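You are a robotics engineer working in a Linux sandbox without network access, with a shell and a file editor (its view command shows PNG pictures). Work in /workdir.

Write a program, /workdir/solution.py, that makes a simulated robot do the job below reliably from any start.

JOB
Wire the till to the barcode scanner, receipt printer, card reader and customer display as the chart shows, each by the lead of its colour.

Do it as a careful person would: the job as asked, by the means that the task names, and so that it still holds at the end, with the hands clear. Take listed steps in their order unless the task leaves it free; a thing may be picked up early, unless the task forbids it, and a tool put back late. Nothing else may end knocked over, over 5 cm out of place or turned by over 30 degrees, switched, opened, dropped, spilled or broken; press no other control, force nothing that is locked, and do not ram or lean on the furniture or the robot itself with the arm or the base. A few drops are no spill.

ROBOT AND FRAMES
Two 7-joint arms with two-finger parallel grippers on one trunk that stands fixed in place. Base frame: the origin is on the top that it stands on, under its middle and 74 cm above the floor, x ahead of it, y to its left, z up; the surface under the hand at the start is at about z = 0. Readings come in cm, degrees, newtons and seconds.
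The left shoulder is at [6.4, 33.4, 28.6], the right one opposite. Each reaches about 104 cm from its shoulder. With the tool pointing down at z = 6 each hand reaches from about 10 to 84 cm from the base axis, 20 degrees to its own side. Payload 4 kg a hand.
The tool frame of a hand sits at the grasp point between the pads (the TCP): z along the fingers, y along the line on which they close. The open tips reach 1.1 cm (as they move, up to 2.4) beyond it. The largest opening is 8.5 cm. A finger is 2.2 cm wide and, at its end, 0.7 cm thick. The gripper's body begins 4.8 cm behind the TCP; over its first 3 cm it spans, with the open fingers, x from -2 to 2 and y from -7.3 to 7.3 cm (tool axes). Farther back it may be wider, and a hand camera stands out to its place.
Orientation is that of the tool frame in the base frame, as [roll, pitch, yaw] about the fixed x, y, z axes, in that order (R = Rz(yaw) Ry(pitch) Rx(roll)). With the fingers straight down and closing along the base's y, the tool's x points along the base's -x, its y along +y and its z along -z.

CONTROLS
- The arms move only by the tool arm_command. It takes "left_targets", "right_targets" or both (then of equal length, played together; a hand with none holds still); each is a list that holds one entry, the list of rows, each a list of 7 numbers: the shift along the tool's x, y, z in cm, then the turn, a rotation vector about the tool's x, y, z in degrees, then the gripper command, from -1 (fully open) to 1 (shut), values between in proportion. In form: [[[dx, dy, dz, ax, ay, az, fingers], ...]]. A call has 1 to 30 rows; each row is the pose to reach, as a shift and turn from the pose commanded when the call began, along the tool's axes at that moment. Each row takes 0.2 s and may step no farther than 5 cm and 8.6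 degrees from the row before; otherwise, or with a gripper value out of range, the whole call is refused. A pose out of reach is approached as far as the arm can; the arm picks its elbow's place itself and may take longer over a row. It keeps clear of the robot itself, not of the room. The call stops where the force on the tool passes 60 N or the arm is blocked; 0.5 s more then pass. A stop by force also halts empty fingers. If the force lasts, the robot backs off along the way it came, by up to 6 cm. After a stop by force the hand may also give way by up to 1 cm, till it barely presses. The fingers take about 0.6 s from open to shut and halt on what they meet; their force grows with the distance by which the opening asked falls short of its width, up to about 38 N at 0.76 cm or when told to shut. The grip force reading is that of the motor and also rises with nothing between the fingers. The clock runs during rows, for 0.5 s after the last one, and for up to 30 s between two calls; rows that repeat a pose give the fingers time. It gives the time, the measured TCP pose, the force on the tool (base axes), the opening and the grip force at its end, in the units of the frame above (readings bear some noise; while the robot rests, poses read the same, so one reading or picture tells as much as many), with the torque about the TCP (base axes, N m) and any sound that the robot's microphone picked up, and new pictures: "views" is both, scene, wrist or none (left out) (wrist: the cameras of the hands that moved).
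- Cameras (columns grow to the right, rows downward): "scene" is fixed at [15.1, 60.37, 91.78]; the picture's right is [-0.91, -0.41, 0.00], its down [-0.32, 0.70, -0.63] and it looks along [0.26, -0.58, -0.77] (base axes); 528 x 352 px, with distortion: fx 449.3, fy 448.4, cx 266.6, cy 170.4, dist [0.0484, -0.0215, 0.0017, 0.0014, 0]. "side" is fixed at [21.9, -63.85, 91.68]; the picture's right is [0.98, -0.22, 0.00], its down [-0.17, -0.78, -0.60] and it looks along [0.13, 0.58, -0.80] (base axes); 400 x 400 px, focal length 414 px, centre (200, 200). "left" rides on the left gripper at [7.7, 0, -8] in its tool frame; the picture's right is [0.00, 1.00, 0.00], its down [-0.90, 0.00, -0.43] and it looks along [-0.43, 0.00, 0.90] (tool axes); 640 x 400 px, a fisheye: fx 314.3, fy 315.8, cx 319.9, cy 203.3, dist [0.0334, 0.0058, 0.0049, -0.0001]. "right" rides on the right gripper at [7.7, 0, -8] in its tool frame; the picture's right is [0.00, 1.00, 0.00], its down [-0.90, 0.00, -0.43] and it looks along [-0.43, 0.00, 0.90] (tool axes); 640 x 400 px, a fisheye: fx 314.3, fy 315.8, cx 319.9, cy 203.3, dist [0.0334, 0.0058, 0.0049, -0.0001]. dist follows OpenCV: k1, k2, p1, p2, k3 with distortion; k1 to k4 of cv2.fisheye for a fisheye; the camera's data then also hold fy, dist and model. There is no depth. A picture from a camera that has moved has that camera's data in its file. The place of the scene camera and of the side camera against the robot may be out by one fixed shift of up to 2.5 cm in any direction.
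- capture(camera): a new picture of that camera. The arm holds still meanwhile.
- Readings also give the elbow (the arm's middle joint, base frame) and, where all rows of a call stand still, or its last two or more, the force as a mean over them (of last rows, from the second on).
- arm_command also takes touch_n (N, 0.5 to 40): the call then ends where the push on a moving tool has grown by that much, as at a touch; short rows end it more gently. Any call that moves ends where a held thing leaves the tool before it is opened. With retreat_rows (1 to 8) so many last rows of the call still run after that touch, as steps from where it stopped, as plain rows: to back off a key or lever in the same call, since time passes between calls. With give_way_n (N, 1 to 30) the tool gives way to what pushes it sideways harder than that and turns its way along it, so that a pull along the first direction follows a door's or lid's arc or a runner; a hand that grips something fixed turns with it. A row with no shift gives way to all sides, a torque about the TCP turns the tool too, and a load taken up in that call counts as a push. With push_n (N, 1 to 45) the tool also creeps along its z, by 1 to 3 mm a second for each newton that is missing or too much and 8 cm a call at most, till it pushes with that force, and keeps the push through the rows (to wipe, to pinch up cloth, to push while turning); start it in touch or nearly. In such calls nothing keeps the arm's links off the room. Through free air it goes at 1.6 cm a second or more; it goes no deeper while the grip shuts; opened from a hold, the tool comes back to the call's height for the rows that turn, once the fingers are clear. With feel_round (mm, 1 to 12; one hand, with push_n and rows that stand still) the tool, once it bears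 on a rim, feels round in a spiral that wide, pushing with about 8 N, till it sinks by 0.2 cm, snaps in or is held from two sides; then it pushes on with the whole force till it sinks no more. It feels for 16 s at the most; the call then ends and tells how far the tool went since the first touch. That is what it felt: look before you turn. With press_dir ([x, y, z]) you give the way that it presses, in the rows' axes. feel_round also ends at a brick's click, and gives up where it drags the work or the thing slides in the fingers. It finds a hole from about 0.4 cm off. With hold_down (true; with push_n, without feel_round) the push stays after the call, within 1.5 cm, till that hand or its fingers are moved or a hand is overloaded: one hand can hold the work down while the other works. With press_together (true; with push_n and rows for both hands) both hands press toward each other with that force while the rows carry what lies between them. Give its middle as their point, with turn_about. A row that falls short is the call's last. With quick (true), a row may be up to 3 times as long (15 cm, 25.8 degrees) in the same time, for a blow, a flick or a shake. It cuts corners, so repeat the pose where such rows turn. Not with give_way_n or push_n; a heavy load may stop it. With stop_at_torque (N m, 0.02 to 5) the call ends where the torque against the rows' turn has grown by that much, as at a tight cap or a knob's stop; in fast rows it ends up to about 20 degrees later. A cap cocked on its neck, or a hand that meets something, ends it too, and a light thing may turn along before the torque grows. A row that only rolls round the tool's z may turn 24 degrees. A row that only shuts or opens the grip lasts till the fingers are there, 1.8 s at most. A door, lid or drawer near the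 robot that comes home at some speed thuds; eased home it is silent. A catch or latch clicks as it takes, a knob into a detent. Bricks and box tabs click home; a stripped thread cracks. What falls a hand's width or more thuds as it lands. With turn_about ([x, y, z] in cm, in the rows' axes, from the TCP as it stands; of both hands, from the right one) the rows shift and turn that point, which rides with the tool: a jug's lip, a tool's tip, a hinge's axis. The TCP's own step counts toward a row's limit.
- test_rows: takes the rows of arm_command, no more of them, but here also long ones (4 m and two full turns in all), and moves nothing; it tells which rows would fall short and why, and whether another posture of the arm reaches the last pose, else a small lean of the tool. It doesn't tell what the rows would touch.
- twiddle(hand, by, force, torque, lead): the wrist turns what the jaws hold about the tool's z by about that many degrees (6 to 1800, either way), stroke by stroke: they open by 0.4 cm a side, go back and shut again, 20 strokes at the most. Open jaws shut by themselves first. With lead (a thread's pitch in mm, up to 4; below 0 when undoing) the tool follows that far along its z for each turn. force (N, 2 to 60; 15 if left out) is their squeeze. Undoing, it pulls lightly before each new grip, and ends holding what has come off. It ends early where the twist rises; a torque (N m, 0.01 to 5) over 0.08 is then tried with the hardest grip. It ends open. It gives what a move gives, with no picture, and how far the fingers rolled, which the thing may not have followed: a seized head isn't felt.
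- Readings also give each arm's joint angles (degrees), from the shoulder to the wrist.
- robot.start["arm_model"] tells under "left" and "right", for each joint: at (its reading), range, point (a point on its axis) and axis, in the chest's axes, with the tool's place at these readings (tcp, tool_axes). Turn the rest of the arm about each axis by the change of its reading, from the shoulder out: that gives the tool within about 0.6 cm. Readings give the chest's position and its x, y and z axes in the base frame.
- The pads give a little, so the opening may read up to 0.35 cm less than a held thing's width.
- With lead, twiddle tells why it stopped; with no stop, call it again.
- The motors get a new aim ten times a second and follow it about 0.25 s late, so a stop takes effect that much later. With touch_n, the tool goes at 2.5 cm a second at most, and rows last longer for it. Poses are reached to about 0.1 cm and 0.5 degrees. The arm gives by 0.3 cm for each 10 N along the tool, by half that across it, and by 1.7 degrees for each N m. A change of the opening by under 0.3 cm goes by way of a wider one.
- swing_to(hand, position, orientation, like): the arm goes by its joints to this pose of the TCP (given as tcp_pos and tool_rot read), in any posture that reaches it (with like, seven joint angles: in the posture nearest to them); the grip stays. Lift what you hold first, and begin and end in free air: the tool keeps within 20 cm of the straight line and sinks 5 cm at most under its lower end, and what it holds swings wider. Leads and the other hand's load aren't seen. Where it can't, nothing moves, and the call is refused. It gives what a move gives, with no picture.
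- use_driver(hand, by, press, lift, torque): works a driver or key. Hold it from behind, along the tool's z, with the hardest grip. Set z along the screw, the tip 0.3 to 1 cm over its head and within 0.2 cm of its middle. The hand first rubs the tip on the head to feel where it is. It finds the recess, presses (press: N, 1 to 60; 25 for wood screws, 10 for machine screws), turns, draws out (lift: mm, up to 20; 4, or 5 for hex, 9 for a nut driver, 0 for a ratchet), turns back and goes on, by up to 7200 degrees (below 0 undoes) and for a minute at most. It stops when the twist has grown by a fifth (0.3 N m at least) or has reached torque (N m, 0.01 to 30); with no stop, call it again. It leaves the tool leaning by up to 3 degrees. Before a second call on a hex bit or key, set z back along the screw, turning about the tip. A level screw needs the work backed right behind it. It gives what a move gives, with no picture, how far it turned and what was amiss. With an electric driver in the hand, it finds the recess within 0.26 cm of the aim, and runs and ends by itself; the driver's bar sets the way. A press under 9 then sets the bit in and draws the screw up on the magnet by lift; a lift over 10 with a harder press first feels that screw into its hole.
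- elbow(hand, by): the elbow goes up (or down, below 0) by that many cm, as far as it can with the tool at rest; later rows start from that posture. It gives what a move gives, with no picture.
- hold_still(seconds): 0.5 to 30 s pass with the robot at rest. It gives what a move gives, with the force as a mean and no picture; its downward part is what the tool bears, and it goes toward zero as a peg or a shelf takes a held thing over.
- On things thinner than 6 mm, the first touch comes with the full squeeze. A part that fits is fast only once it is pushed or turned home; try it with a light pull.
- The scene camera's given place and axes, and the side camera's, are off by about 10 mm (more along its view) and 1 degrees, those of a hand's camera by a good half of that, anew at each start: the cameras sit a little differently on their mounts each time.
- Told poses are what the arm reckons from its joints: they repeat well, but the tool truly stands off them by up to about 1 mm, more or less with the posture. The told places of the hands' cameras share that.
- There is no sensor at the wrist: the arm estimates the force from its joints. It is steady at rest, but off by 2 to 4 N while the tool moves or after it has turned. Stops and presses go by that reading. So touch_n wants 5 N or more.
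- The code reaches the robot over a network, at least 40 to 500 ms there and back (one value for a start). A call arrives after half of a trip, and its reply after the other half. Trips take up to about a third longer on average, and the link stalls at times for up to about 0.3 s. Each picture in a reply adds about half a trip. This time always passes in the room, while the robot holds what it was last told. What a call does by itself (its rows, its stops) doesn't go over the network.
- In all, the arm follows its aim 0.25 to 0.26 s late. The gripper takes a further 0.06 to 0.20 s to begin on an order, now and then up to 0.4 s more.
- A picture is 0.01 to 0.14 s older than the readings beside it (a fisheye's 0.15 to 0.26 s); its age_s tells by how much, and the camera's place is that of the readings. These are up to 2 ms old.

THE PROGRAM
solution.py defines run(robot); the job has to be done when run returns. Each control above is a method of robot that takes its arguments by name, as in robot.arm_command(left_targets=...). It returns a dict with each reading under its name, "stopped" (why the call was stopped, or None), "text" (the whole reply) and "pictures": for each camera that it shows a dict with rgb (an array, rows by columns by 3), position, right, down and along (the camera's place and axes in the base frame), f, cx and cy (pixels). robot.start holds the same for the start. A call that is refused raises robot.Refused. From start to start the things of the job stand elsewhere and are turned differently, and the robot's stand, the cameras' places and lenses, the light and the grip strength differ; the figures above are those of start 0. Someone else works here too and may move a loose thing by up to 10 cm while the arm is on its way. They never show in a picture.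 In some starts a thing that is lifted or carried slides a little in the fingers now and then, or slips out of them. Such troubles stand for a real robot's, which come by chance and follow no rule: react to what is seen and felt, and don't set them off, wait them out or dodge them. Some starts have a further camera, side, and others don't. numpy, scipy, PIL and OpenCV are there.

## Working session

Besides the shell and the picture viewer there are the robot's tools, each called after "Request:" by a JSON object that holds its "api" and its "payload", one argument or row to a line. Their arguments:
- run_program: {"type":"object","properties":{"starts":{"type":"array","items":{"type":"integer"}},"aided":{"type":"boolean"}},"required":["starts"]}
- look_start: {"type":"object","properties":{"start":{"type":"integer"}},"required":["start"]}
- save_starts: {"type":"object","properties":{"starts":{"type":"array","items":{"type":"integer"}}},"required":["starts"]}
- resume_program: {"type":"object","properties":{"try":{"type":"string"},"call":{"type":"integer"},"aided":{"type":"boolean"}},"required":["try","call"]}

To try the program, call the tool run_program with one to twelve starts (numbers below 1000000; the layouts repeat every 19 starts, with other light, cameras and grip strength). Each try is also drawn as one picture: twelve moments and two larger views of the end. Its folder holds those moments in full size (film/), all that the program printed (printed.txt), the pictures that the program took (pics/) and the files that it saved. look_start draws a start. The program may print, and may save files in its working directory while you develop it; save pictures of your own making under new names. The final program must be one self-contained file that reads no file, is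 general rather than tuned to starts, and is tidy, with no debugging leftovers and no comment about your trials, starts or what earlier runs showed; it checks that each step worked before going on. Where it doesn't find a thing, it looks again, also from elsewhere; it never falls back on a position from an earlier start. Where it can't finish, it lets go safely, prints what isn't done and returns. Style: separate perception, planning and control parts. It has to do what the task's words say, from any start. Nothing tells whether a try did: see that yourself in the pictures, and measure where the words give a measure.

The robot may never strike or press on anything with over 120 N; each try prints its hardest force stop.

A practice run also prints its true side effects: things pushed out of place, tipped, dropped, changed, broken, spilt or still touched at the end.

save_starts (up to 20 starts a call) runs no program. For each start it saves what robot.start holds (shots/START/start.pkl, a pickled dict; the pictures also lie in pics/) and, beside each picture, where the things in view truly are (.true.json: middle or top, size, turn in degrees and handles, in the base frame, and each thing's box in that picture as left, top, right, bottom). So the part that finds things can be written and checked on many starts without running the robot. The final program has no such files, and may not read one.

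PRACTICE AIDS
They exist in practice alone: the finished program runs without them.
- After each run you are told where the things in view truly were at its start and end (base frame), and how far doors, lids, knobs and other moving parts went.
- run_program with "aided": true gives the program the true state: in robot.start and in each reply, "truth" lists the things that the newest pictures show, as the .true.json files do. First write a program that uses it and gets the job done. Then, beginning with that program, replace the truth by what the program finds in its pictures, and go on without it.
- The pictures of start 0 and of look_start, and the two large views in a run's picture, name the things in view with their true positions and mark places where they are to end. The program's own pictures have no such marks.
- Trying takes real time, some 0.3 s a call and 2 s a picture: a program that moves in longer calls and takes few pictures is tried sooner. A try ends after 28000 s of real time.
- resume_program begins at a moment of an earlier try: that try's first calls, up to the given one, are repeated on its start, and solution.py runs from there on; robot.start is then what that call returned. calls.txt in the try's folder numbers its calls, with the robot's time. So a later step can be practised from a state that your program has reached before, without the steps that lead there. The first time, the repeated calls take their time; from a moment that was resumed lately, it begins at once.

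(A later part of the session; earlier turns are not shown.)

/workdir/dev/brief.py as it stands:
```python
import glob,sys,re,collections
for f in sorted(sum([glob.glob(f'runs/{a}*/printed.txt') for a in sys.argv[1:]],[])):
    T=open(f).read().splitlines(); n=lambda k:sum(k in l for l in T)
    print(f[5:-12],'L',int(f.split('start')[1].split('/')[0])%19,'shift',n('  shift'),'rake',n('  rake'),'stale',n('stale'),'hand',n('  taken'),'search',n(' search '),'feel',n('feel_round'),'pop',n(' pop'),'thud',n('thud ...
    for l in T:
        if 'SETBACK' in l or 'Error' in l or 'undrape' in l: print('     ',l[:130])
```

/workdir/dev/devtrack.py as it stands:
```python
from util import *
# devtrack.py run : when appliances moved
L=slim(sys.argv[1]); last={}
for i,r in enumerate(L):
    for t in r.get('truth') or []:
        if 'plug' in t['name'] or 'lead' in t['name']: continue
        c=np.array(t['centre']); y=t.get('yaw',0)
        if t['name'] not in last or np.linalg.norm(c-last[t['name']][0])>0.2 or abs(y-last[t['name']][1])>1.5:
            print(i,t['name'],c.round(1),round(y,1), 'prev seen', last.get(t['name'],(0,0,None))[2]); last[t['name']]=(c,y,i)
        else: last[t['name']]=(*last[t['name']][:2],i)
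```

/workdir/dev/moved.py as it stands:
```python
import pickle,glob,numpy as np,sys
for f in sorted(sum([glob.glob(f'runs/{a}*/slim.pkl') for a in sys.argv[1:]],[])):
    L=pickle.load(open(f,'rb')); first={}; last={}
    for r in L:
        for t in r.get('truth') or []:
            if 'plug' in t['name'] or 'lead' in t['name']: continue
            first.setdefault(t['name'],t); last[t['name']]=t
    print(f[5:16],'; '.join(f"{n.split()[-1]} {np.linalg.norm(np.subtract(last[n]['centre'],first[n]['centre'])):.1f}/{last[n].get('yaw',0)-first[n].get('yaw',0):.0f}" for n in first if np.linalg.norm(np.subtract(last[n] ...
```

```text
#264   check ('blue', 'device') -0.03
#267   check ('blue', 'till') -0.23
#267   check ('yellow', 'till') -0.36
#267   check ('green', 'till') -0.73
#269   check ('red', 'till') -0.53
#277   check ('yellow', 'device') -0.07
#277   check ('red', 'device') -0.04
#277 All four leads are plugged in at both ends.
wall 2476 cpu 180 sim 680.8 calls 278 pics 56

start 67: the program ran to its end; ended at 787 s after 301 calls; force stops 0; side effects: none; picture: runs/020_start67/film.png
truly, at the start (base frame, cm): red lead middle [28.7, -6.5, 0.3]; red plug middle [32.7, 10.1, 0.6], turned 20.0 degrees; red plug middle [28.2, 8.4, 0.6], turned 20.0 degrees; yellow lead middle [36.3, -20.1, 0.3]; yellow plug middle [36.2, -2.9, 0.6], turned 23.0 degrees; yellow plug middle [31.7, -4.8, 0.6], turned 23.0 degrees; blue lead middle [22.6, 35.3, 0.3]; blue plug middle [25.1, 18.4, 0.7], turned -180.0 degrees; blue plug middle [20.3, 18.4, 0.7], turned -180.0 degrees; green lead middle [32.8, 36.0, 0.3]; green plug middle [35.3, 19.4, 0.6], turned -180.0 degrees; green plug middle [30.4, 19.3, 0.6], turned -180.0 degrees; wiring chart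 middle [69.8, 38.2, 13.3], turned -87.0 degrees; receipt printer middle [46.9, 32.4, 4.7], turned -82.0 degrees; barcode scanner middle [46.2, 46.2, 6.6], turned -92.0 degrees; card reader middle [49.5, -11.0, 4.0], turned -90.0 degrees
truly, at the end (base frame, cm): red lead middle [27.9, 27.5, 0.9]; red plug middle [41.4, 7.3, 2.8], turned -98.0 degrees; red plug middle [40.0, 46.4, 2.8], turned -91.0 degrees; yellow lead middle [27.5, 18.8, 1.2]; yellow plug middle [39.0, 31.3, 2.8], turned -82.0 degrees; yellow plug middle [41.6, 18.6, 2.8], turned -90.0 degrees; blue lead middle [26.0, 2.2, 1.2]; blue plug middle [41.8, 12.9, 2.8], turned -90.0 degrees; blue plug middle [41.8, -11.0, 2.8], turned -90.0 degrees; green lead middle [26.1, -10.6, 0.9]; green plug middle [41.6, 1.2, 2.8], turned -89.0 degrees; green plug middle [41.4, -24.3, 2.8], turned -89.0 degrees; receipt printer middle [46.9, 32.4, 4.7], turned -82.0 degrees; barcode scanner middle [48.0, 46.1, 6.6], turned -91.0 degrees; till middle [49.6, 10.0, 9.7], turned -90.0 degrees; wiring chart middle [69.8, 38.2, 13.3], turned -87.0 degrees
width 1.73
#173   sight True [42.76 18.74  2.8 ] 0.1 [42.8  18.72  2.8 ] 0.1
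#176   slip [-0.03 -1.4 ] 1.73
#176   line up [ 0.16 -0.06 -0.    0.    0.    0.  ]
      #179 arm_command snap None
#179   push {'push_n': 20.0} [-0.22 -0.01  0.01  0.21  1.3  -0.55] [-20.6, -0.4, 6.3] snap
#183   check ('yellow', 'till') -0.04
#183 ('yellow', 'device') [41.2  0.8  0.6] 49 0.93 ('left', 4.9)
#185   shift 0.08 [38.9 -1.9  2.4] [31.4  6.2  2.4] left 0.94
#189   grip [-3.4  0.1 -6. ] 2.4 0.0 width 0.26
#195 ('yellow', 'device') [34.7  6.9  0.6] 14 0.72 ('left', 3.8)
#204   grip [-0.4  0.   0. ] 3.3 0.0 width 1.73
#208   sight True [40.18 31.48  2.8 ] 7.4 [40.22 31.48  2.8 ] 7.6
#211   slip [0.02 0.48] 1.66
#211   line up [ 0.13  0.01 -0.    0.    0.    0.  ]
      #214 arm_command snap None
#214   push {'push_n': 20.0} [-0.1   0.01  0.03  0.4   1.4  -0.11] [-20.1, -3.0, 9.5] snap
#218   check ('yellow', 'device') 0.0
#218 ('blue', 'device') [21.9 21.3  0.7] -84 0.95 ('right', 5.4)
#225   shift 0.22 [21.8 23.2  2.8] [14.5 26.4  2.8] right 0.95
#231   grip [-1.8 -0.   0. ] 2.35 0.19 width 1.6
#237 ('blue', 'device') [14.7 24.6  0.7] -83 0.72 ('right', 3.0)
#240   stale [(array([17.4, 23.4,  0.7]), -108, 0.96), (array([25.4, 22.6,  0.7]), -86, 0.91)]
#240 ('blue', 'device') [17.4 23.4  0.7] -108 0.96 ('right', 3.5)
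#248   grip [-0.1  0.  -0. ] 3.2 0.07 width 1.6
#253   sight True [ 42.75 -10.88   2.8 ] 0.1 [ 42.76 -10.95   2.8 ] -0.0
#256   slip [ 0.22 -2.43] 1.6
#256   line up [ 0.02 -0.06 -0.    0.    0.   -0.  ]
      #259 arm_command snap None
#259   push {'push_n': 20.0} [ 0.12 -0.02 -0.13 -0.2   1.3   0.35] [-20.3, -1.2, 4.1] snap
#263   check ('blue', 'device') -0.01
#263 ('blue', 'till') [28.5 22.4  0.7] -4 0.93 ('right', 2.3)
#272   grip [-0.1  0.  -0. ] 2.35 0.36 width 1.6
#276   sight True [42.84 12.97  2.77] 0.1 [42.83 12.94  2.78] 0.1
#279   slip [ 0.17 -2.9 ] 1.6
#279   line up [ 0.04 -0.11 -0.    0.    0.   -0.  ]
      #282 arm_command snap None
#282   push {'push_n': 20.0} [-0.09  0.03 -0.03 -0.3   1.2   0.36] [-20.2, -5.5, 3.1] snap
#286   check ('blue', 'till') -0.06
#289   check ('green', 'device') 0.02
#289   check ('blue', 'device') 0.02
#292   check ('blue', 'till') -0.02
#292   check ('yellow', 'till') 0.09
#292   check ('green', 'till') -0.06
#294   check ('red', 'till') 0.21
#301   check ('yellow', 'device') -0.01
#301   check ('red', 'device') 0.03
#301 All four leads are plugged in at both ends.
wall 2577 cpu 172 sim 786.4 calls 302 pics 62

start 58: the program ran to its end; ended at 726 s after 332 calls; force stops 0; side effects: none; picture: runs/020_start58/film.png
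truly, at the start (base frame, cm): red lead middle [23.4, -23.7, 0.4]; red plug middle [29.3, -8.0, 0.6], turned -13.0 degrees; red plug middle [24.6, -7.0, 0.6], turned -12.0 degrees; yellow lead middle [27.0, -11.1, 0.3]; yellow plug middle [38.2, 1.4, 0.6], turned -33.0 degrees; yellow plug middle [34.2, 4.1, 0.6], turned -33.0 degrees; blue lead middle [26.9, 24.2, 0.3]; blue plug middle [24.0, 7.5, 0.7], turned 164.0 degrees; blue plug middle [19.4, 8.9, 0.7], turned 164.0 degrees; green lead middle [31.0, 35.2, 0.4]; green plug middle [35.0, 18.6, 0.6], turned -175.0 degrees; green plug middle [30.0, 18.7, 0.6], turned -172.0 degrees; receipt printer middle [49.5, 32.5, 4.7], turned -90.0 degrees; barcode scanner middle [46.7, 47.1, 6.6], turned -87.0 degrees; card reader middle [49.5, -11.0, 4.0], turned -90.0 degrees; till middle [49.5, 10.0, 9.7], turned -90.0 degrees
truly, at the end (base frame, cm): red lead middle [28.5, 26.2, 0.8]; red plug middle [41.6, 7.1, 2.8], turned -90.0 degrees; red plug middle [41.5, 46.9, 2.7], turned -85.0 degrees; yellow lead middle [32.5, 16.3, 1.7]; yellow plug middle [41.5, 32.4, 2.8], turned -87.0 degrees; yellow plug middle [41.6, 18.7, 2.8], turned -90.0 degrees; blue lead middle [26.1, 1.5, 0.9]; blue plug middle [41.8, 12.9, 2.8], turned -90.0 degrees; blue plug middle [41.8, -11.0, 2.8], turned -90.0 degrees; green lead middle [32.9, -4.5, 1.8]; green plug middle [41.6, -24.5, 2.8], turned -91.0 degrees; green plug middle [41.7, 1.3, 2.8], turned -90.0 degrees; receipt printer middle [49.5, 32.5, 4.7], turned -90.0 degrees; barcode scanner middle [49.5, 47.3, 6.6], turned -88.0 degrees; till middle [49.6, 10.0, 9.7], turned -90.0 degrees; wiring chart middle [70.0, 34.3, 13.3], turned -93.0 degrees
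#210   slip [-0.22  5.7 ] 1.73
#210   line up [ 0.02 -0.03 -0.    0.    0.   -0.  ]
#213   push {'push_n': 20.0} [ 2.12  0.01 -0.05 -0.2   0.5   0.11] [-8.4, -0.9, 1.3] 
      #214 arm_command snap None
#214   push {'push_n': 20.0} [ 2.63  0.13  0.03 -0.1   1.2   0.01] [-18.9, -1.6, 5.9] snap
#218   check ('red', 'device') -0.03
#218 ('green', 'till') [35.  18.6  0.6] -85 0.93 ('right', 4.3)
#224   shift 0.1 [35.2 16.7  2.6] [34.7 22.7  2.6] right 0.95
#229   grip [ 1.8  0.  -0. ] 2.8 0.0 width 1.2
#235 ('green', 'till') [34.6 24.5  0.6] -86 0.72 ('right', 2.3)
#238   shift 0.17 [35.6 28.3  2.4] [29.9 33.9  2.4] right 0.96
#242   grip [-4.4  0.1  0. ] 1.6 0.02 width 0.25
#247 ('green', 'till') [30.6 18.4  0.6] -96 0.95 ('right', 3.3)
#251   stale [(array([30.8, 21.3,  0.6]), -87, 0.95), (array([33. , 30.8,  0.6]), -44, 0.72)]
#251 ('green', 'till') [30.8 21.3  0.6] -87 0.95 ('right', 2.2)
#259   grip [-0.4  0.  -0. ] 2.8 0.0 width 1.2
#263   sight True [42.87  1.27  2.75] 0.1 [42.88  1.28  2.77] 0.1
#266   slip [0.12 1.8 ] 1.2
#266   line up [ 0.11  0.01 -0.    0.    0.   -0.  ]
      #269 arm_command snap None
#269   push {'push_n': 20.0} [ 0.01  0.02 -0.01 -0.    1.2   0.31] [-19.6, -1.5, 2.3] snap
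#273   check ('green', 'till') -0.09
#273 ('green', 'device') [41.8 22.   0.6] -66 0.92 ('right', 5.1)
#275   rake 0.46 [41.3 25.7  2.6] [34.3 25.7  2.6] right 0.88
#281 ('green', 'device') [37.1 21.7  0.6] -66 0.88 ('right', 4.2)
#284   stale [(array([41.3, 21.2,  0.6]), -44, 0.9)]
#284 ('green', 'device') [41.3 21.2  0.6] -44 0.9 ('right', 3.3)
#286   shift 0.08 [38.9 23.5  2.4] [31.3 20.9  2.4] right 0.93
#290   grip [-3.4 -0.   3. ] 2.4 0.0 width 0.55
#296 ('green', 'device') [32.  17.6  0.6] -79 0.72 ('right', 3.7)
#305   grip [-0.3  0.   0. ] 2.8 0.0 width 1.15
#310   sight True [ 42.83 -24.53   2.8 ] -0.0 [ 42.86 -24.54   2.79] 0.1
#313   slip [-0.1   4.02] 1.15
#313   line up [ 0.05  0.02 -0.    0.    0.   -0.  ]
      #316 arm_command snap None
#316   push {'push_n': 20.0} [ 0.15 -0.01 -0.09 -0.31  1.8   0.44] [-20.1, 4.9, 3.4] snap
#320   check ('green', 'device') 0.1
#322   check ('blue', 'device') 0.08
#322   check ('green', 'device') 0.12
#324   check ('yellow', 'till') 0.06
#324   check ('blue', 'till') -0.1
#324   check ('green', 'till') -0.1
#326   check ('red', 'till') -0.04
#332   check ('red', 'device') 0.01
#332   check ('yellow', 'device') -0.08
#332 All four leads are plugged in at both ends.
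wall 2758 cpu 190 sim 725.8 calls 333 pics 64
```

```bash
cd /workdir; ls runs | grep 020; python dev/brief.py 020 | cut -c1-200 | uniq -c -f2 | grep -v "held up on its way" ; python dev/moved.py 020
```

```text
020_start58
020_start59
020_start60
020_start62
020_start63
020_start64
020_start67
020_start68
020_start71
020_start79
020_start89
020_start94
      1 020_start58 L 1 shift 6 rake 1 stale 3 hand 0 search 0 feel 0 pop 0 thud 0 | #332 All four leads are plugged in at both ends. | wall 2758 cpu 190 sim 725.8 calls 333 pics 64
      1 020_start59 L 2 shift 7 rake 2 stale 4 hand 0 search 5 feel 0 pop 1 thud 0 | #420 Not done: the green lead isn't seen to be home in the till | wall 3081 cpu 217 sim 1052.8 calls 421 pics 75
      2       #192   SETBACK the green lead is caught
      1 020_start60 L 3 shift 7 rake 3 stale 6 hand 0 search 0 feel 0 pop 0 thud 0 | #243   shift 0.16 [39.8 -4.3  2.4] [33.9 -3.3  2.4] left 0.93 | #247   grip [-3.9  0.  -3. ] 2.4 0.0 width 0.23
      2       #201   SETBACK the right fingers came down on something
      1 020_start62 L 5 shift 1 rake 0 stale 0 hand 0 search 0 feel 0 pop 0 thud 0 | #261 All four leads are plugged in at both ends. | wall 2356 cpu 170 sim 584.4 calls 262 pics 55
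      1 020_start63 L 6 shift 1 rake 0 stale 0 hand 0 search 0 feel 0 pop 0 thud 0 | #277 All four leads are plugged in at both ends. | wall 2476 cpu 180 sim 680.8 calls 278 pics 56
      1 020_start64 L 7 shift 7 rake 0 stale 0 hand 1 search 1 feel 0 pop 0 thud 0 | #423 All four leads are plugged in at both ends. | wall 3060 cpu 179 sim 989.8 calls 424 pics 71
      1       #224   SETBACK the fingers don't hold the yellow plug by its sides
      1 020_start67 L 10 shift 3 rake 0 stale 1 hand 0 search 0 feel 0 pop 0 thud 0 | #301 All four leads are plugged in at both ends. | wall 2577 cpu 172 sim 786.4 calls 302 pics 62
      1       #153   SETBACK the right fingers came down on something
      1 020_start68 L 11 shift 4 rake 4 stale 3 hand 0 search 0 feel 0 pop 1 thud 0 | #539 Not done: the blue lead isn't seen to be home in the device | wall 3313 cpu 280 sim 1211.8 calls 540 pics 104
      1       #232   SETBACK the red plug has slipped in the fingers
      1 020_start71 L 14 shift 3 rake 0 stale 0 hand 0 search 0 feel 0 pop 0 thud 0 | #262 ('red', 'till') [21.3  9.5  0.6] 137 0.72 ('left', 5.1) | #271   grip [-0.3  0.   0. ] 3.3 0.0 width 1.71
      1 020_start79 L 3 shift 3 rake 0 stale 2 hand 0 search 0 feel 0 pop 0 thud 0 | #340 All four leads are plugged in at both ends. | wall 2652 cpu 176 sim 774.5 calls 341 pics 64
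      1 020_start89 L 13 shift 5 rake 2 stale 4 hand 1 search 0 feel 0 pop 0 thud 0 | #381 All four leads are plugged in at both ends. | wall 3040 cpu 223 sim 969.3 calls 382 pics 67
      1       #47   undrape {'yellow': array([45.6518793 , -1.49527732,  6.3       ])}
      1       #334   SETBACK the right fingers came down on something
      1 020_start94 L 18 shift 4 rake 1 stale 0 hand 0 search 0 feel 0 pop 0 thud 0 | #340 All four leads are plugged in at both ends. | wall 2781 cpu 190 sim 763.4 calls 341 pics 66
      1       #48   undrape {'yellow': array([ 46.8160485 , -11.48730985,   6.3       ])}
      1       #297   SETBACK the green plug has slipped in the fingers
020_start58 scanner 2.8/-1
020_start59 till 0.4/1; scanner 1.9/1
020_start62 scanner 1.2/0; reader 2.7/2; display 1.6/-1
020_start63 reader 2.1/2; till 0.4/2; display 2.1/0; printer 0.2/0
020_start64 reader 2.9/-1; display 1.7/0
020_start67 scanner 1.8/1; display 1.9/0
020_start68 display 2.8/1; scanner 2.6/18
020_start79 reader 1.8/0; display 1.8/1
020_start89 scanner 3.2/-1; display 2.9/0
020_start94 reader 1.4/0; display 1.3/0
```

```bash
cd /workdir; grep -v "sight True\|line up\|  slip\|arm_command snap\|survey\|  push" runs/020_start68/printed.txt | cut -c1-170 | sed -n 10,75p; python dev/devtrack.py 20s68
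```

```text
#34 ('yellow', 'till') [33.3 10.8  0.6] 105 0.92 ('left', 6.3)
#45   grip [-0.3  0.   0. ] 3.3 0.0 width 1.66
#59   check ('yellow', 'till') -0.09
#59 ('yellow', 'device') [38.  12.2  0.6] 103 0.92 ('left', 5.5)
#61   rake 0.3 [39.9 12.2  2.6] [36.7 12.2  2.6] left 0.93
#67 ('yellow', 'device') [35.8 12.2  0.6] 103 0.93 ('left', 5.6)
#76   grip [-0.4  0.   0. ] 3.3 0.0 width 1.73
#91   check ('yellow', 'device') 0.12
#91 ('green', 'till') [34.2 24.2  0.6] -69 0.94 ('right', 4.7)
#104   grip [-0.4 -0.   0. ] 2.8 0.0 width 1.22
#118   check ('green', 'till') -0.23
#118 ('green', 'device') [40.5 24.3  0.6] -116 0.92 ('right', 6.0)
#120   rake 0.4 [41.4 22.7  2.6] [36.1 22.7  2.6] right 0.94
#126 ('green', 'device') [37.  24.3  0.6] -115 0.94 ('right', 5.2)
#129   stale [(array([39.8, 24.5,  0.6]), -121, 0.94)]
#129 ('green', 'device') [39.8 24.5  0.6] -121 0.94 ('right', 4.1)
#131   rake 0.3 [41.4 24.5  2.6] [36.9 24.5  2.6] right 0.94
#137 ('green', 'device') [36.7 24.5  0.6] -121 0.94 ('right', 5.4)
#140   rake 0.3 [40.1 24.3  2.6] [36.7 24.3  2.6] right 0.94
      #143 arm_command None stopped in row 8 (right hand): the force on the tool changed by as much as was asked; the commanded pose now lies on the row's line, as far al
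#146 ('green', 'device') [36.2 24.3  0.6] -129 0.94 ('right', 5.7)
#149   shift 0.1 [36.7 23.   2.6] [32.8 23.9  2.6] right 0.95
#154   grip [ 1.8 -0.  -0. ] 2.8 0.0 width 1.22
#160 ('green', 'device') [34.  25.2  0.6] -133 0.72 ('right', 4.5)
#163   stale [(array([34.6, 24.6,  0.6]), -159, 0.95)]
#163 ('green', 'device') [34.6 24.6  0.6] -159 0.95 ('right', 4.5)
#171   grip [-0.3 -0.   0. ] 2.8 0.0 width 1.15
#187   check ('green', 'device') -0.22
#187 ('red', 'till') [28.8 -1.8  0.6] 89 0.93 ('left', 5.3)
#200   grip [-0.4  0.   0. ] 3.3 0.0 width 1.66
#214   check ('red', 'till') -0.16
#214 ('red', 'device') [23.9 -1.7  0.6] 80 0.93 ('left', 7.9)
#222   grip [-1.3 -0.   0. ] 2.45 0.29 width 1.73
#232   SETBACK the red plug has slipped in the fingers
#234   put away [34.2 41.   0.6]
#240 ('red', 'device') [34.2 41.   0.6] 5 0.72 ('left', 5.2)
#248   grip [-0.3  0.  -0. ] 3.3 0.0 width 1.73
#262   check ('red', 'device') -0.02
#262 ('blue', 'till') [26.6 25.5  0.7] -98 0.81 ('right', 5.0)
#272   shift 0.21 [27.8 31.7  2.4] [33.5 33.7  2.4] right 0.96
#277   grip [-6.4  0.2 -3. ] 1.6 0.07 width 0.29
#282 ('blue', 'till') [27.5 31.4  0.7] -158 0.72 ('right', 3.0)
#285   shift 0.23 [34.2 34.2  2.4] [32.  45.   2.4] left 0.96
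#294   grip [-7.4 -0.4 12. ] 1.6 0.0 width 0.29
#299 ('blue', 'till') [32.3 37.6  0.7] -90 0.72 ('left', 12.4)
#311   grip [-0.4  0.   0. ] 3.2 0.0 width 1.6
#325   check ('blue', 'till') -0.16
#325 ('blue', 'device') [23.1 29.3  0.7] -83 0.94 ('right', 5.8)
#334   shift 0.14 [23.2 28.8  2.5] [17.6 31.1  2.5] right 0.97
#340   grip [ 0.6  0.  -0. ] 2.35 0.02 width 1.6
#346 ('blue', 'device') [17.6 31.7  0.7] -83 0.72 ('right', 3.5)
      #347 arm_command pop None
#349   stale [(array([17.8, 30.3,  0.7]), -108, 0.97)]
#349 ('blue', 'device') [17.8 30.3  0.7] -108 0.97 ('right', 4.1)
#352   SETBACK the right hand was held up on its way
#353 ('blue', 'device') [17.8 30.2  0.7] -108 0.97 ('right', 3.8)
#356   SETBACK the right hand was held up on its way
#357 ('blue', 'device') [17.8 30.2  0.7] -108 0.97 ('right', 3.8)
#361   SETBACK the right hand was held up on its way
#362 ('blue', 'device') [17.8 30.2  0.7] -108 0.97 ('right', 3.8)
#366   SETBACK the right hand was held up on its way
#367 ('blue', 'device') [17.8 30.2  0.7] -108 0.97 ('right', 3.8)
#371   SETBACK the right hand was held up on its way
#372 ('blue', 'device') [17.8 30.2  0.7] -108 0.97 ('right', 4.3)
#375   SETBACK the right hand was held up on its way
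#376 ('blue', 'device') [17.8 30.2  0.7] -108 0.97 ('right', 4.2)
0 card reader [ 46.1 -11.2   4. ] -88.0 prev seen None
0 till [49.5 10.   9.7] -90.0 prev seen None
0 receipt printer [49.5 32.5  4.7] -90.0 prev seen None
0 customer display [ 46.5 -24.6   7.3] -95.0 prev seen None
6 barcode scanner [47.  47.4  6.6] -85.0 prev seen None
23 wiring chart [70.8 46.8 13.3] -91.0 prev seen None
182 customer display [ 48.9 -24.8   7.3] -95.0 prev seen 181
182 till roll [ 71.  -40.    3.3] -65.0 prev seen None
183 customer display [ 49.3 -25.    7.3] -94.0 prev seen 182
258 barcode scanner [48.6 47.5  6.6] -85.0 prev seen 257
345 barcode scanner [48.5 47.4  6.6] -83.0 prev seen 344
347 barcode scanner [46.3 44.9  6.6] -67.0 prev seen 346
```

```bash
cd /workdir; wc -l src/*; ls dev; ls runs | tail -15
```

```text
   138 src/a_head.py
   230 src/b_view.py
   207 src/c_sockets.py
   332 src/d_plugs.py
   227 src/e_bench.py
   121 src/f_kinematics.py
   417 src/g_grasps.py
   173 src/h_arms.py
   469 src/i_job.py
    43 src/z_debug.py
  2357 total
ba.py
ba2.py
brief.py
build.sh
calls.py
cam.py
col.py
crop.py
devtrack.py
dist.py
face.py
fing.py
fing2.py
fitshape.py
fk.py
gripstat.py
held.py
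hub.py
inhand.py
kin.py
l.py
lib0.py
moved.py
pics.py
q1.py
q2.py
q3.py
q4.py
q5.py
q6.py
q7.py
q8.py
q9.py
rect.py
resume.py
rolls.py
show.py
sol.py
t1.py
t214.py
t25.py
t65.py
t65b.py
tb.py
tcal.py
tcal2.py
tcol.py
tcrowd.py
tdet.py
tdrape.py
tdrape2.py
tfollow.py
thand.py
tilts.py
times.py
tk.py
tk2.py
tlabel.py
tlabel2.py
tmarks.py
tover.py
tpair.py
tplan.py
tplug.py
tprof.py
track.py
troll.py
tseat.py
tslip.py
tslip2.py
tsock.py
tspots.py
tstripe.py
tstripe2.py
tsurvey.py
ttug.py
util.py
017_start49
018_start45
019_start45
020_start58
020_start59
020_start60
020_start62
020_start63
020_start64
020_start67
020_start68
020_start71
020_start79
020_start89
020_start94
```

```bash
cd /workdir; cat src/i_job*
```

```text
# ======================================================================================
# Control: the job
# ======================================================================================

MOST_STEPS = 60
MOST_SINK, MOST_PITCH = 0.6, 6.0        # how far a plug may have slipped in the fingers and still go in


@dataclass
class Load:
    """What a hand holds: the plug and the grasp as they were on the desk, and the plug in the tool frame."""
    arm: Arm
    plug: Plug
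    grasp: Grasp
    in_hand: Pose


class Wiring:
    def __init__(self, robot):
        self.rig, self.bench = Rig(robot), Bench()
        self.failures = Counter()
        self.load = None

    # ---- finding things ----

    def first_look(self, arm):
        """Looks over the hand's half of the desk, and finds the camera's place from the fingers."""
        shots = [(self.rig.robot.start["pictures"][arm.hand], arm.pose)]
        for place in ((30.0, 22.0, 24.0), (26.0, 26.0, 20.0), (30.0, 18.0, 30.0)):
            arm.travel(tool_pose(on_side(arm.hand, place), 0.0, 8.0))
            shots.insert(0, (arm.picture(), arm.pose))
            arm.camera = calibrate_camera(shots)
            if arm.camera is not None:
                return View(shots[0][0], arm.camera, arm.opening)
        raise Setback(f"the {arm.hand} camera doesn't show its fingers clearly")

    def survey(self):
        """Finds the eight sockets, and reads their labels from close by to see which belong together."""
        bench, looked = self.bench, []

        def look_from(*poses):
            view = self.rig.look_from(*poses)
            print("survey view", poses[0].p.round(), len(bench.sockets), view is not None)
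            if view is not None:
                bench.note_sockets(view)

        for arm in sorted(self.rig.arms.values(), key=lambda arm: abs(arm.pose.p[1])):
            view = self.first_look(arm)
            bench.note_sockets(view)
            bench.note_plugs(view)
        for back, margin in ((6.0, 0.6), (4.0, 0.4), (3.0, 0.2)):
            while not bench.row() and len(looked) < 16:
                looked.append(next_row_view(bench, looked))
                look_from(looked[-1])
            for socket in bench.lookalikes():
                look_from(*(socket_view_pose(socket, 0.0, back, 6.0 + back, lean) for lean in (25.0, 12.0)))
            if bench.work_out_wiring(margin):
                return bench.note_drapes()
        raise Setback("the sockets and their labels weren't all found")

    def search(self, colours):
        """Looks over the desk until a plug of one of the colours is found, at last a doubtful one."""
        bench, views = self.bench, []

        def found():
            return any(plug.colour in colours for plug in bench.plugs)

        for pose in search_poses(bench):
            view = None if found() else self.rig.look_from(pose)
            if view is not None:
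                print("search", colours, pose.p.round())
                bench.note_plugs(view)
                views.append(view)
        for view in views:
            if not found():
                bench.note_plugs(view, lenient=True)
        for colour in () if found() else sorted(colours):
            bench.suppose_plug(views, colour)

    def look_again(self, plug, view):
        """The plug as the view shows it; None if it is no longer there."""
        if view is not None:
            self.bench.note_plugs(view)
        same = (seen for seen in self.bench.plugs if seen.colour == plug.colour and seen.view is view
                and np.linalg.norm(seen.pose.p - plug.pose.p) < 2.5
                and abs(wrap(seen.pose.heading - plug.pose.heading)) < 25.0)
        seen = min(same, key=lambda seen: np.linalg.norm(seen.pose.p - plug.pose.p), default=None)
        if seen is None:
            self.bench.plugs = [other for other in self.bench.plugs if other is not plug]
            self.bench.missed.append(plug)
            print("  stale", [(p.pose.p.round(1), round(p.pose.heading), round(p.score, 2)) for p in self.bench.plugs if p.colour == plug.colour])
        return seen

    def check_port(self, port, view):
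        """Whether the view shows the port's plug to be home; reopens the port if it shows the socket empty."""
        socket = self.bench.ports[port]
        if view is None or not shows(view, Plug(port[0], seated_pose(socket))):
            return False
        gap = seating_gap(view, socket, port[0])
        print("  check", port, gap and round(gap, 2))
        if gap is not None and gap < 0.65:
            return True
        self.bench.refresh(port, view)
        if self.bench.ports[port] is not socket:
            self.bench.filled.discard(port)
        elif port[1] == DEVICE:
            self.bench.follow_plug(port, view)
        return False

    def check_ports(self):
        """Looks at all plugged ports; gives those that weren't seen to hold their plug."""
        unsure = set(self.bench.filled)
        for port, aside in product(sorted(unsure, key=lambda port: self.bench.ports[port].p[1]), (0.0, 8.0, -8.0)):
            if port in unsure & self.bench.filled:
                view = self.rig.look_from(socket_view_pose(self.bench.ports[port], aside, 6.0, 20.0, -8.0))
                unsure = {other for other in unsure if not self.check_port(other, view)}
        return unsure

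    # ---- taking a plug and laying it down ----

    def grip(self, arm, plug, grasp):
        """Shuts the fingers in the grasp, and checks by their width that they hold something."""
        self.bench.tried.append(grasp.frame.p)
        arm.close_on(grasp.tool, grasp)
        print("  grip", plug.pose.step_to(grasp.frame).round(1)[[0, 1, 5]], round(grasp.opening, 2), round(grasp.crowding, 2), "width", arm.opening)
        if arm.opening < 0.1:
            raise Setback(f"the fingers missed the {plug.colour} lead")
        self.load = Load(arm, plug, grasp, square_in_hand(arm.pose, plug))

    def lift(self):
        arm, plug = self.load.arm, self.load.plug
        self.bench.tried.pop()
        self.bench.forget(plug)
        arm.reach(arm.pose.shifted(lift_off(plug, self.load.grasp)), step=0.8, rest=0)
        arm.reach(at_height(arm.pose, LIFT_HEIGHT), rest=0)
        if plug.colour in self.bench.drapes:
            self.rig.arms[other_hand(arm.hand)].park()
            print("  undrape", self.bench.drapes)
            for pose in undraping_route(self.bench, arm.pose, self.bench.drapes.pop(plug.colour)):
                arm.move(pose, rest=0)

    def ungrip(self):
        """Leaves the gripped plug where it lies, with the hand close above it."""
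        arm, self.load = self.load.arm, None
        arm.release()
        arm.rise(CLOSE_HEIGHT)

    def regrip(self, views):
        """Takes a plug that lies on its edge anew, with the hand rolled."""
        arm, plug = self.load.arm, self.load.plug
        roll = 0.0 if plug.shape.round else roll_of(views, plug)
        print("  roll", roll)
        if abs(roll) < 8.0:
            self.load = None
        else:
            self.rig.arms[other_hand(arm.hand)].park()
            grasp = rolled_grasp(self.bench, arm, plug, roll)
            if grasp is not None:
                self.ungrip()
                self.grip(arm, replace(plug, pose=at_height(plug.pose, rolled(plug, roll).pose.p[2])), grasp)
                if arm.holds(grasp.width):
                    return
            self.bench.forget(plug)
        raise Setback(f"the fingers don't hold the {plug.colour} plug by its sides")

    def hand_over(self, plan):
        """Passes the load to the other hand."""
        giver, plug, taker = self.load.arm, self.load.plug, self.rig.arms[plan.taker.hand]
        hold = handover_grasps(plug)[1]
        giver.carry([plan.offer], then=backed(plan.offer, 12.0))
        giver.reach(plan.offer)
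        taker.travel(plan.taker.route[0], plan.taker.joints)
        try:
            taker.close_on(plan.take, hold)
            print("  taken", taker.opening, giver.opening, taker.reading("contact_force"), giver.reading("contact_force"), plan.take.step_to(taker.pose).round(2))
            if not taker.holds(hold.width):
                raise Setback(f"the {taker.hand} hand didn't get hold of the {plug.colour} plug")
            self.load = Load(taker, plug, hold, square_in_hand(hold.tool, plug))
        finally:
            idle = giver if self.load.arm is taker else taker
            idle.release()
            idle.move(backed(idle.pose, 12.0), step=1.0, rest=0)
            idle.park()

    def turn_over(self, socket):
        """Gets a plug that lies on its narrow side into a hand the right way round."""
        arm, plug = self.load.arm, self.load.plug
        plan = plan_handover(self.bench, plug, socket, self.rig.joints)
        print("  handover", plan and (plan.giver.hand, plan.offer.p.round(), round(plan.giver.cost, 1), round(plan.taker.cost, 1)))
        if plan is None:
            self.lift()
            self.put_away(margin=14.0)
            raise Setback(f"there was no room to turn the {plug.colour} plug over")
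        self.ungrip()
        plug = fit_on_side([arm.look()], plug)
        giver, grasp = self.rig.take(plan.giver), handover_grasps(plug)[0]
        self.grip(giver, plug, grasp)
        if not giver.holds(grasp.width):
            self.load = None
            raise Setback(f"the {plug.colour} plug no longer lies on its side")
        self.lift()
        self.hand_over(plan)

    def look_closer(self, arm, plug, grasp):
        """From just above the grasp: the plug's place made surer, and the views that show it."""
        arm.reach(at_height(grasp.tool, CLOSE_HEIGHT), opening=grasp.opening)
        views = [plug.view, arm.look()]
        seen = fit_on_desk(views[1:], plug)
        if seen.score < DOUBTFUL or np.linalg.norm(seen.pose.p - plug.pose.p) > 0.8:
            self.bench.note_plugs(views[1])
            raise Setback(f"the {plug.colour} plug has moved")
        both = fit_on_desk(views, seen)
        across = plug.pose.step_to(both.pose) * (0.3, 1, 0, 0, 0, 1)
        return replace(plug, pose=plug.pose.nudged(across)), views

    def pick(self, arm, plug, grasp, views, socket):
        """Lifts the plug by its narrow sides; the fingers' width tells how it lies."""
        self.grip(arm, plug, grasp)
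        if not plug.shape.round and arm.holds(plug.shape.height):
            return self.turn_over(socket)
        if not arm.holds(grasp.width):
            self.regrip(views)
        self.lift()

    def set_down(self, tool, plug):
        """Lowers the load to the tool's pose or until it touches, and notes where the plug should now lie."""
        arm, self.load = self.load.arm, None
        arm.move(tool.shifted(0.1 * UP), step=0.6, touch_n=8.0)
        arm.release()
        arm.move(backed(arm.pose, APPROACH), rest=0)
        if plug is not None:
            self.bench.plugs.append(replace(plug, twin=None, score=SURE + 0.1))

    def put_away(self, margin=7.0):
        """Lays the load down on a clear spot near the hand, if it can by the margin away from the appliances."""
        arm = self.load.arm
        arm.rise()
        laying = plan_laying(self.bench, arm.look(), self.load, margin)
        if laying is None:
            raise Setback(f"there is no clear spot for the {self.load.plug.colour} plug")
        route, there = laying
        print("  put away", there.pose.p.round(1))
        for pose in route[:-1]:
            arm.reach(pose, rest=0)
        self.set_down(route[-1], there)

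    def let_go(self):
        """Lays down whatever a hand still holds, and lifts both hands clear."""
        if self.load is not None and self.load.arm.opening > 0.15:
            with suppress(Setback):
                self.put_away()
        self.load = None
        for arm in self.rig.arms.values():
            if arm.asked_opening == 0.0:
                if arm.opening > 0.15 and arm.pose.p[2] > 3.5:
                    arm.move(at_height(arm.pose, 2.7), step=1.0, touch_n=8.0)
                arm.release()
            arm.rise()

    def rake(self, arm, start, end):
        self.bench.tried.append(start.p)
        arm.reach(start.shifted(2.5 * UP), opening=0.0, step=3.0)
        arm.move(start, step=0.4, touch_n=6.0)
        arm.move(at_height(end, min(arm.pose.p[2], end.p[2] + 0.3)), step=0.6, touch_n=15.0)
        arm.move(arm.pose.shifted(0.4 * (start.p - end.p) / np.linalg.norm(start.p - end.p)), rest=0)
        arm.move(at_height(arm.pose, 8.0), opening=0.5, rest=0)

    def shift(self, move, plug, result):
        """Carries out a manoeuvre on the plug, which is then expected at the result."""
        print("  shift" if move.grasp else "  rake", round(move.cost, 2), move.route[0].p.round(1), move.route[-1].p.round(1), move.task.hand, round(plug.score, 2))
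        arm = self.rig.take(move.task)
        self.bench.shifts[plug.colour] += 1
        if move.grasp is None:
            self.rake(arm, *move.route)
            self.bench.forget(plug)
            self.bench.plugs.append(result)
        else:
            self.grip(arm, plug, move.grasp)
            self.bench.forget(plug)
            if not all(arm.move(pose, step=1.0, rest=0, touch_n=9.0) for pose in move.route[1:-1]):
                self.set_down(at_height(arm.pose, move.route[-1].p[2]), None)
                raise Setback(f"the {plug.colour} lead is caught")
            self.set_down(move.route[-1], result)

    def free(self, plug, port):
        """Moves a plug that can't be taken to its socket from where it lies."""
        move = plan_manoeuvre(self.bench, plug, self.bench.ports[port], self.rig.joints)
        if move is None:
            self.bench.forget(plug)
            raise Setback(f"there is no way to get at the {plug.colour} plug")
        self.shift(move, plug, move.result)

    def dig_out(self, plug, view):
        """Draws a lead by its cable from under what hides its plug, and looks for that plug there."""
        move = plan_tug(self.bench, view, plug.colour, plug.pose.p, self.rig.joints)
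        if move is None:
            raise Setback(f"there is no way to uncover the {plug.colour} plug")
        self.shift(move, plug, None)
        view = self.rig.look_from(*overhead_poses(replace(move.result, pose=at_height(move.grasp.frame, 0.5))))
        if view is not None:
            self.bench.note_plugs(view)

    def clear_socket(self, socket):
        """Draws away any cable that hangs before a socket."""
        for _ in range(3):
            view = self.rig.look_from(socket_view_pose(socket, 0.0, 5.0, 20.0, -8.0))
            colour = view and cable_before(view, socket)
            print("  before socket", colour)
            move = colour and plan_tug(self.bench, view, colour, socket.p, self.rig.joints)
            if move is None:
                return
            self.shift(move, Plug(colour, level_pose(socket.p, 0.0)), None)

    # ---- plugging in ----

    def sight_socket(self, port):
        """Carries the plug to where the hand sees its socket, and measures that anew."""
        arm = self.load.arm
        side = np.copysign(7.0, seated_pose(self.bench.ports[port]).local(arm.pose.p)[1])
        for aside, back, height in ((side, 7.0, TRAVEL_HEIGHT), (-side, 7.0, TRAVEL_HEIGHT), (side, 14.0, 22.0)):
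            socket = self.bench.ports[port]
            arm.carry([socket_view_pose(socket, y, back, height) for y in (aside, -aside, 0.0)],
                      then=seated_pose(socket) @ self.load.in_hand.inverse())
            ok = self.bench.refresh(port, arm.look())
            print("  sight", ok, socket.p.round(2), round(socket.heading, 1), self.bench.ports[port].p.round(2), round(self.bench.ports[port].heading, 1))
            if ok:
                return

    def line_up(self, socket):
        """Brings the plug before the socket, and from there measures the hole and how the plug sits."""
        load, arm, plug = self.load, self.load.arm, self.load.plug
        arm.reach(seated_pose(socket, 3.5).shifted(6.0 * UP) @ load.in_hand.inverse(), step=3.0, rest=0)
        front = seated_pose(socket, plug.shape.tip + 1.4) @ load.in_hand.inverse()
        arm.reach(front.nudged([0.0, 0.3 * arm.camera.true.p[1], 0.0, 0.0, 0.0, 0.0]), step=1.0, touch_n=15.0)
        view = arm.look()
        slip = slip_of(view, replace(plug, pose=load.in_hand)) if arm.holds(load.grasp.width) else None
        print("  slip", slip and np.round(slip, 2), arm.opening)
        if slip is None or abs(slip[0]) > MOST_SINK or abs(slip[1]) > MOST_PITCH:
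            raise Setback(f"the {plug.colour} plug has slipped in the fingers")
        load.in_hand = load.in_hand.shifted((slip[0] - np.clip(slip[0], -0.06, 0.06)) * UP)
        seen = measure_between_fingers(view, socket, replace(plug, pose=view.tool @ load.in_hand))
        print("  line up", seen and seated_pose(socket).step_to(seated_pose(seen)).round(2))
        if seen is None:
            raise Setback(f"the {plug.colour} plug's socket isn't where it was")
        return seen

    def sweep(self, socket):
        """Comes down close before the socket, to press any cable that hangs there out of the way."""
        tip = socket.shape.tip
        for short, z in ((tip + 1.4, 2.4), (tip + 0.3, 2.4), (tip + 0.3, -1.1), (tip + 0.3, 0.0)):
            pose = seated_pose(socket, short).shifted(z * UP) @ self.load.in_hand.inverse()
            self.load.arm.move(pose, step=0.6, touch_n=8.0)

    def push_home(self, socket):
        """Pushes the plug in until it snaps; a loose device first slides back against the rail."""
        arm, in_hand, tip = self.load.arm, self.load.in_hand, socket.shape.tip
        heard, way = len(self.rig.sounds), arm.pose.R.T @ ahead(socket.heading)
        for short, step in ((tip + 0.3, 0.5), (tip - 0.3, 0.2)):
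            arm.move(seated_pose(socket, short) @ in_hand.inverse(), step=step)
        pushes = [{"push_n": 20.0}] * 2 + [{"push_n": 24.0, "feel_round": 4.0}, {"push_n": 26.0}]
        while pushes and seated_pose(socket).local((arm.pose @ in_hand).p)[0] < 3.5:
            before = arm.pose
            arm.move(rest=8, press_dir=way.tolist(), **pushes[0])
            print("  push", pushes[0], seated_pose(socket).step_to(arm.pose @ in_hand).round(2), arm.reading("contact_force"), self.rig.sounds[-1])
            if any("snap" in sound for sound in self.rig.sounds[heard:]):
                return True
            if (arm.pose.p - before.p) @ ahead(socket.heading) < 0.5:
                pushes.pop(0)
        return False

    def plug_in(self, port):
        bench, arm = self.bench, self.load.arm
        for again in (False, True):
            self.sight_socket(port)
            socket = self.line_up(bench.ports[port])
            if again:
                self.sweep(socket)
            if self.push_home(socket):
                break
            arm.move(arm.pose.shifted(-4.0 * ahead(socket.heading)), step=0.6)
            arm.rise(LIFT_HEIGHT)
        else:
            self.let_go()
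            if port[1] == TILL:
                self.clear_socket(socket)
            raise Setback(f"the {port[0]} plug didn't go home in the {port[1]}")
        if port[1] == DEVICE:
            slid = (arm.pose @ self.load.in_hand).p - seated_pose(socket).p
            bench.ports[port] = replace(socket, p=socket.p + slid * (1, 1, 0))
        bench.filled.add(port)
        bench.shifts[port[0]] = 0
        self.load = None
        arm.release()
        arm.move(arm.pose.shifted(6.0 * UP - 0.8 * ahead(socket.heading)), rest=0)
        arm.move(socket_view_pose(socket, 0.0, 9.0, 22.0, -8.0), step=4.0, rest=0)
        view = arm.look()
        self.check_port(port, view)
        bench.note_plugs(view)

    # ---- the whole ----

    def connect(self, plug, port):
        """One step toward having this plug in this port."""
        task = assign(plugging_route(plug, self.bench.ports[port]), self.rig.joints)
        print(port, plug.pose.p.round(1), round(plug.pose.heading), round(plug.score, 2), task and (task.hand, round(task.cost, 1)))
        arm = task and self.rig.take(task)
        view = arm.look() if arm else self.rig.look_from(*overhead_poses(plug))
        seen = self.look_again(plug, view)
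        grasp = arm and seen and direct_grasp(self.bench, [view], seen, slack=0.6)
        if grasp is not None:
            seen, views = self.look_closer(arm, seen, grasp)
            grasp = direct_grasp(self.bench, views, seen)
        if grasp is not None:
            self.pick(arm, seen, grasp, views, self.bench.ports[port])
            self.plug_in(port)
        elif seen is not None:
            self.free(seen, port)
        elif view is not None and self.bench.buried(plug):
            self.dig_out(plug, view)

    def step(self):
        """Goes on with the port that suits best; a lead that is half done comes first."""
        bench = self.bench
        wanted = {colour for colour, _ in bench.open_ports()}
        half_done = {colour for colour in wanted if len(bench.open_ports(colour)) == 1 and not self.failures[colour]}
        self.search(half_done or wanted)
        tasks = [(plug, port) for plug in bench.plugs for port in bench.open_ports(plug.colour)]
        self.failures.update(half_done - {plug.colour for plug in bench.plugs})
        if not tasks:
            self.failures["search"] += 1
            raise Setback("no loose plug is in sight")
        plug, port = min(tasks, key=lambda t: task_cost(bench, *t, self.rig.joints) + 3.0 * self.failures[t[1]])
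        try:
            self.connect(plug, port)
        except Setback:
            self.failures[port] += 1
            raise

    def work(self):
        """Does the job; gives the ports that aren't known to hold their plug."""
        self.survey()
        for port, s in self.bench.ports.items():
            print(port, s.p.round(2), round(s.heading, 1), round(s.error, 2))
        for _ in range(MOST_STEPS):
            try:
                if self.bench.open_ports():
                    self.step()
                else:
                    unsure = self.check_ports()
                    if not self.bench.open_ports():
                        return sorted(unsure)
            except Setback as setback:
                print("  SETBACK", setback)
                self.let_go()
                if self.failures["search"] > 1:
                    break
        return self.bench.open_ports()


def run(robot):
    job = Wiring(robot)
    try:
        missing = [f"the {colour} lead isn't seen to be home in the {end}" for colour, end in job.work()]
    except Setback as setback:
        missing = [str(setback)]
    with suppress(Setback):
        job.let_go()
    print("Not done: " + "; ".join(missing) if missing else "All four leads are plugged in at both ends.")
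```

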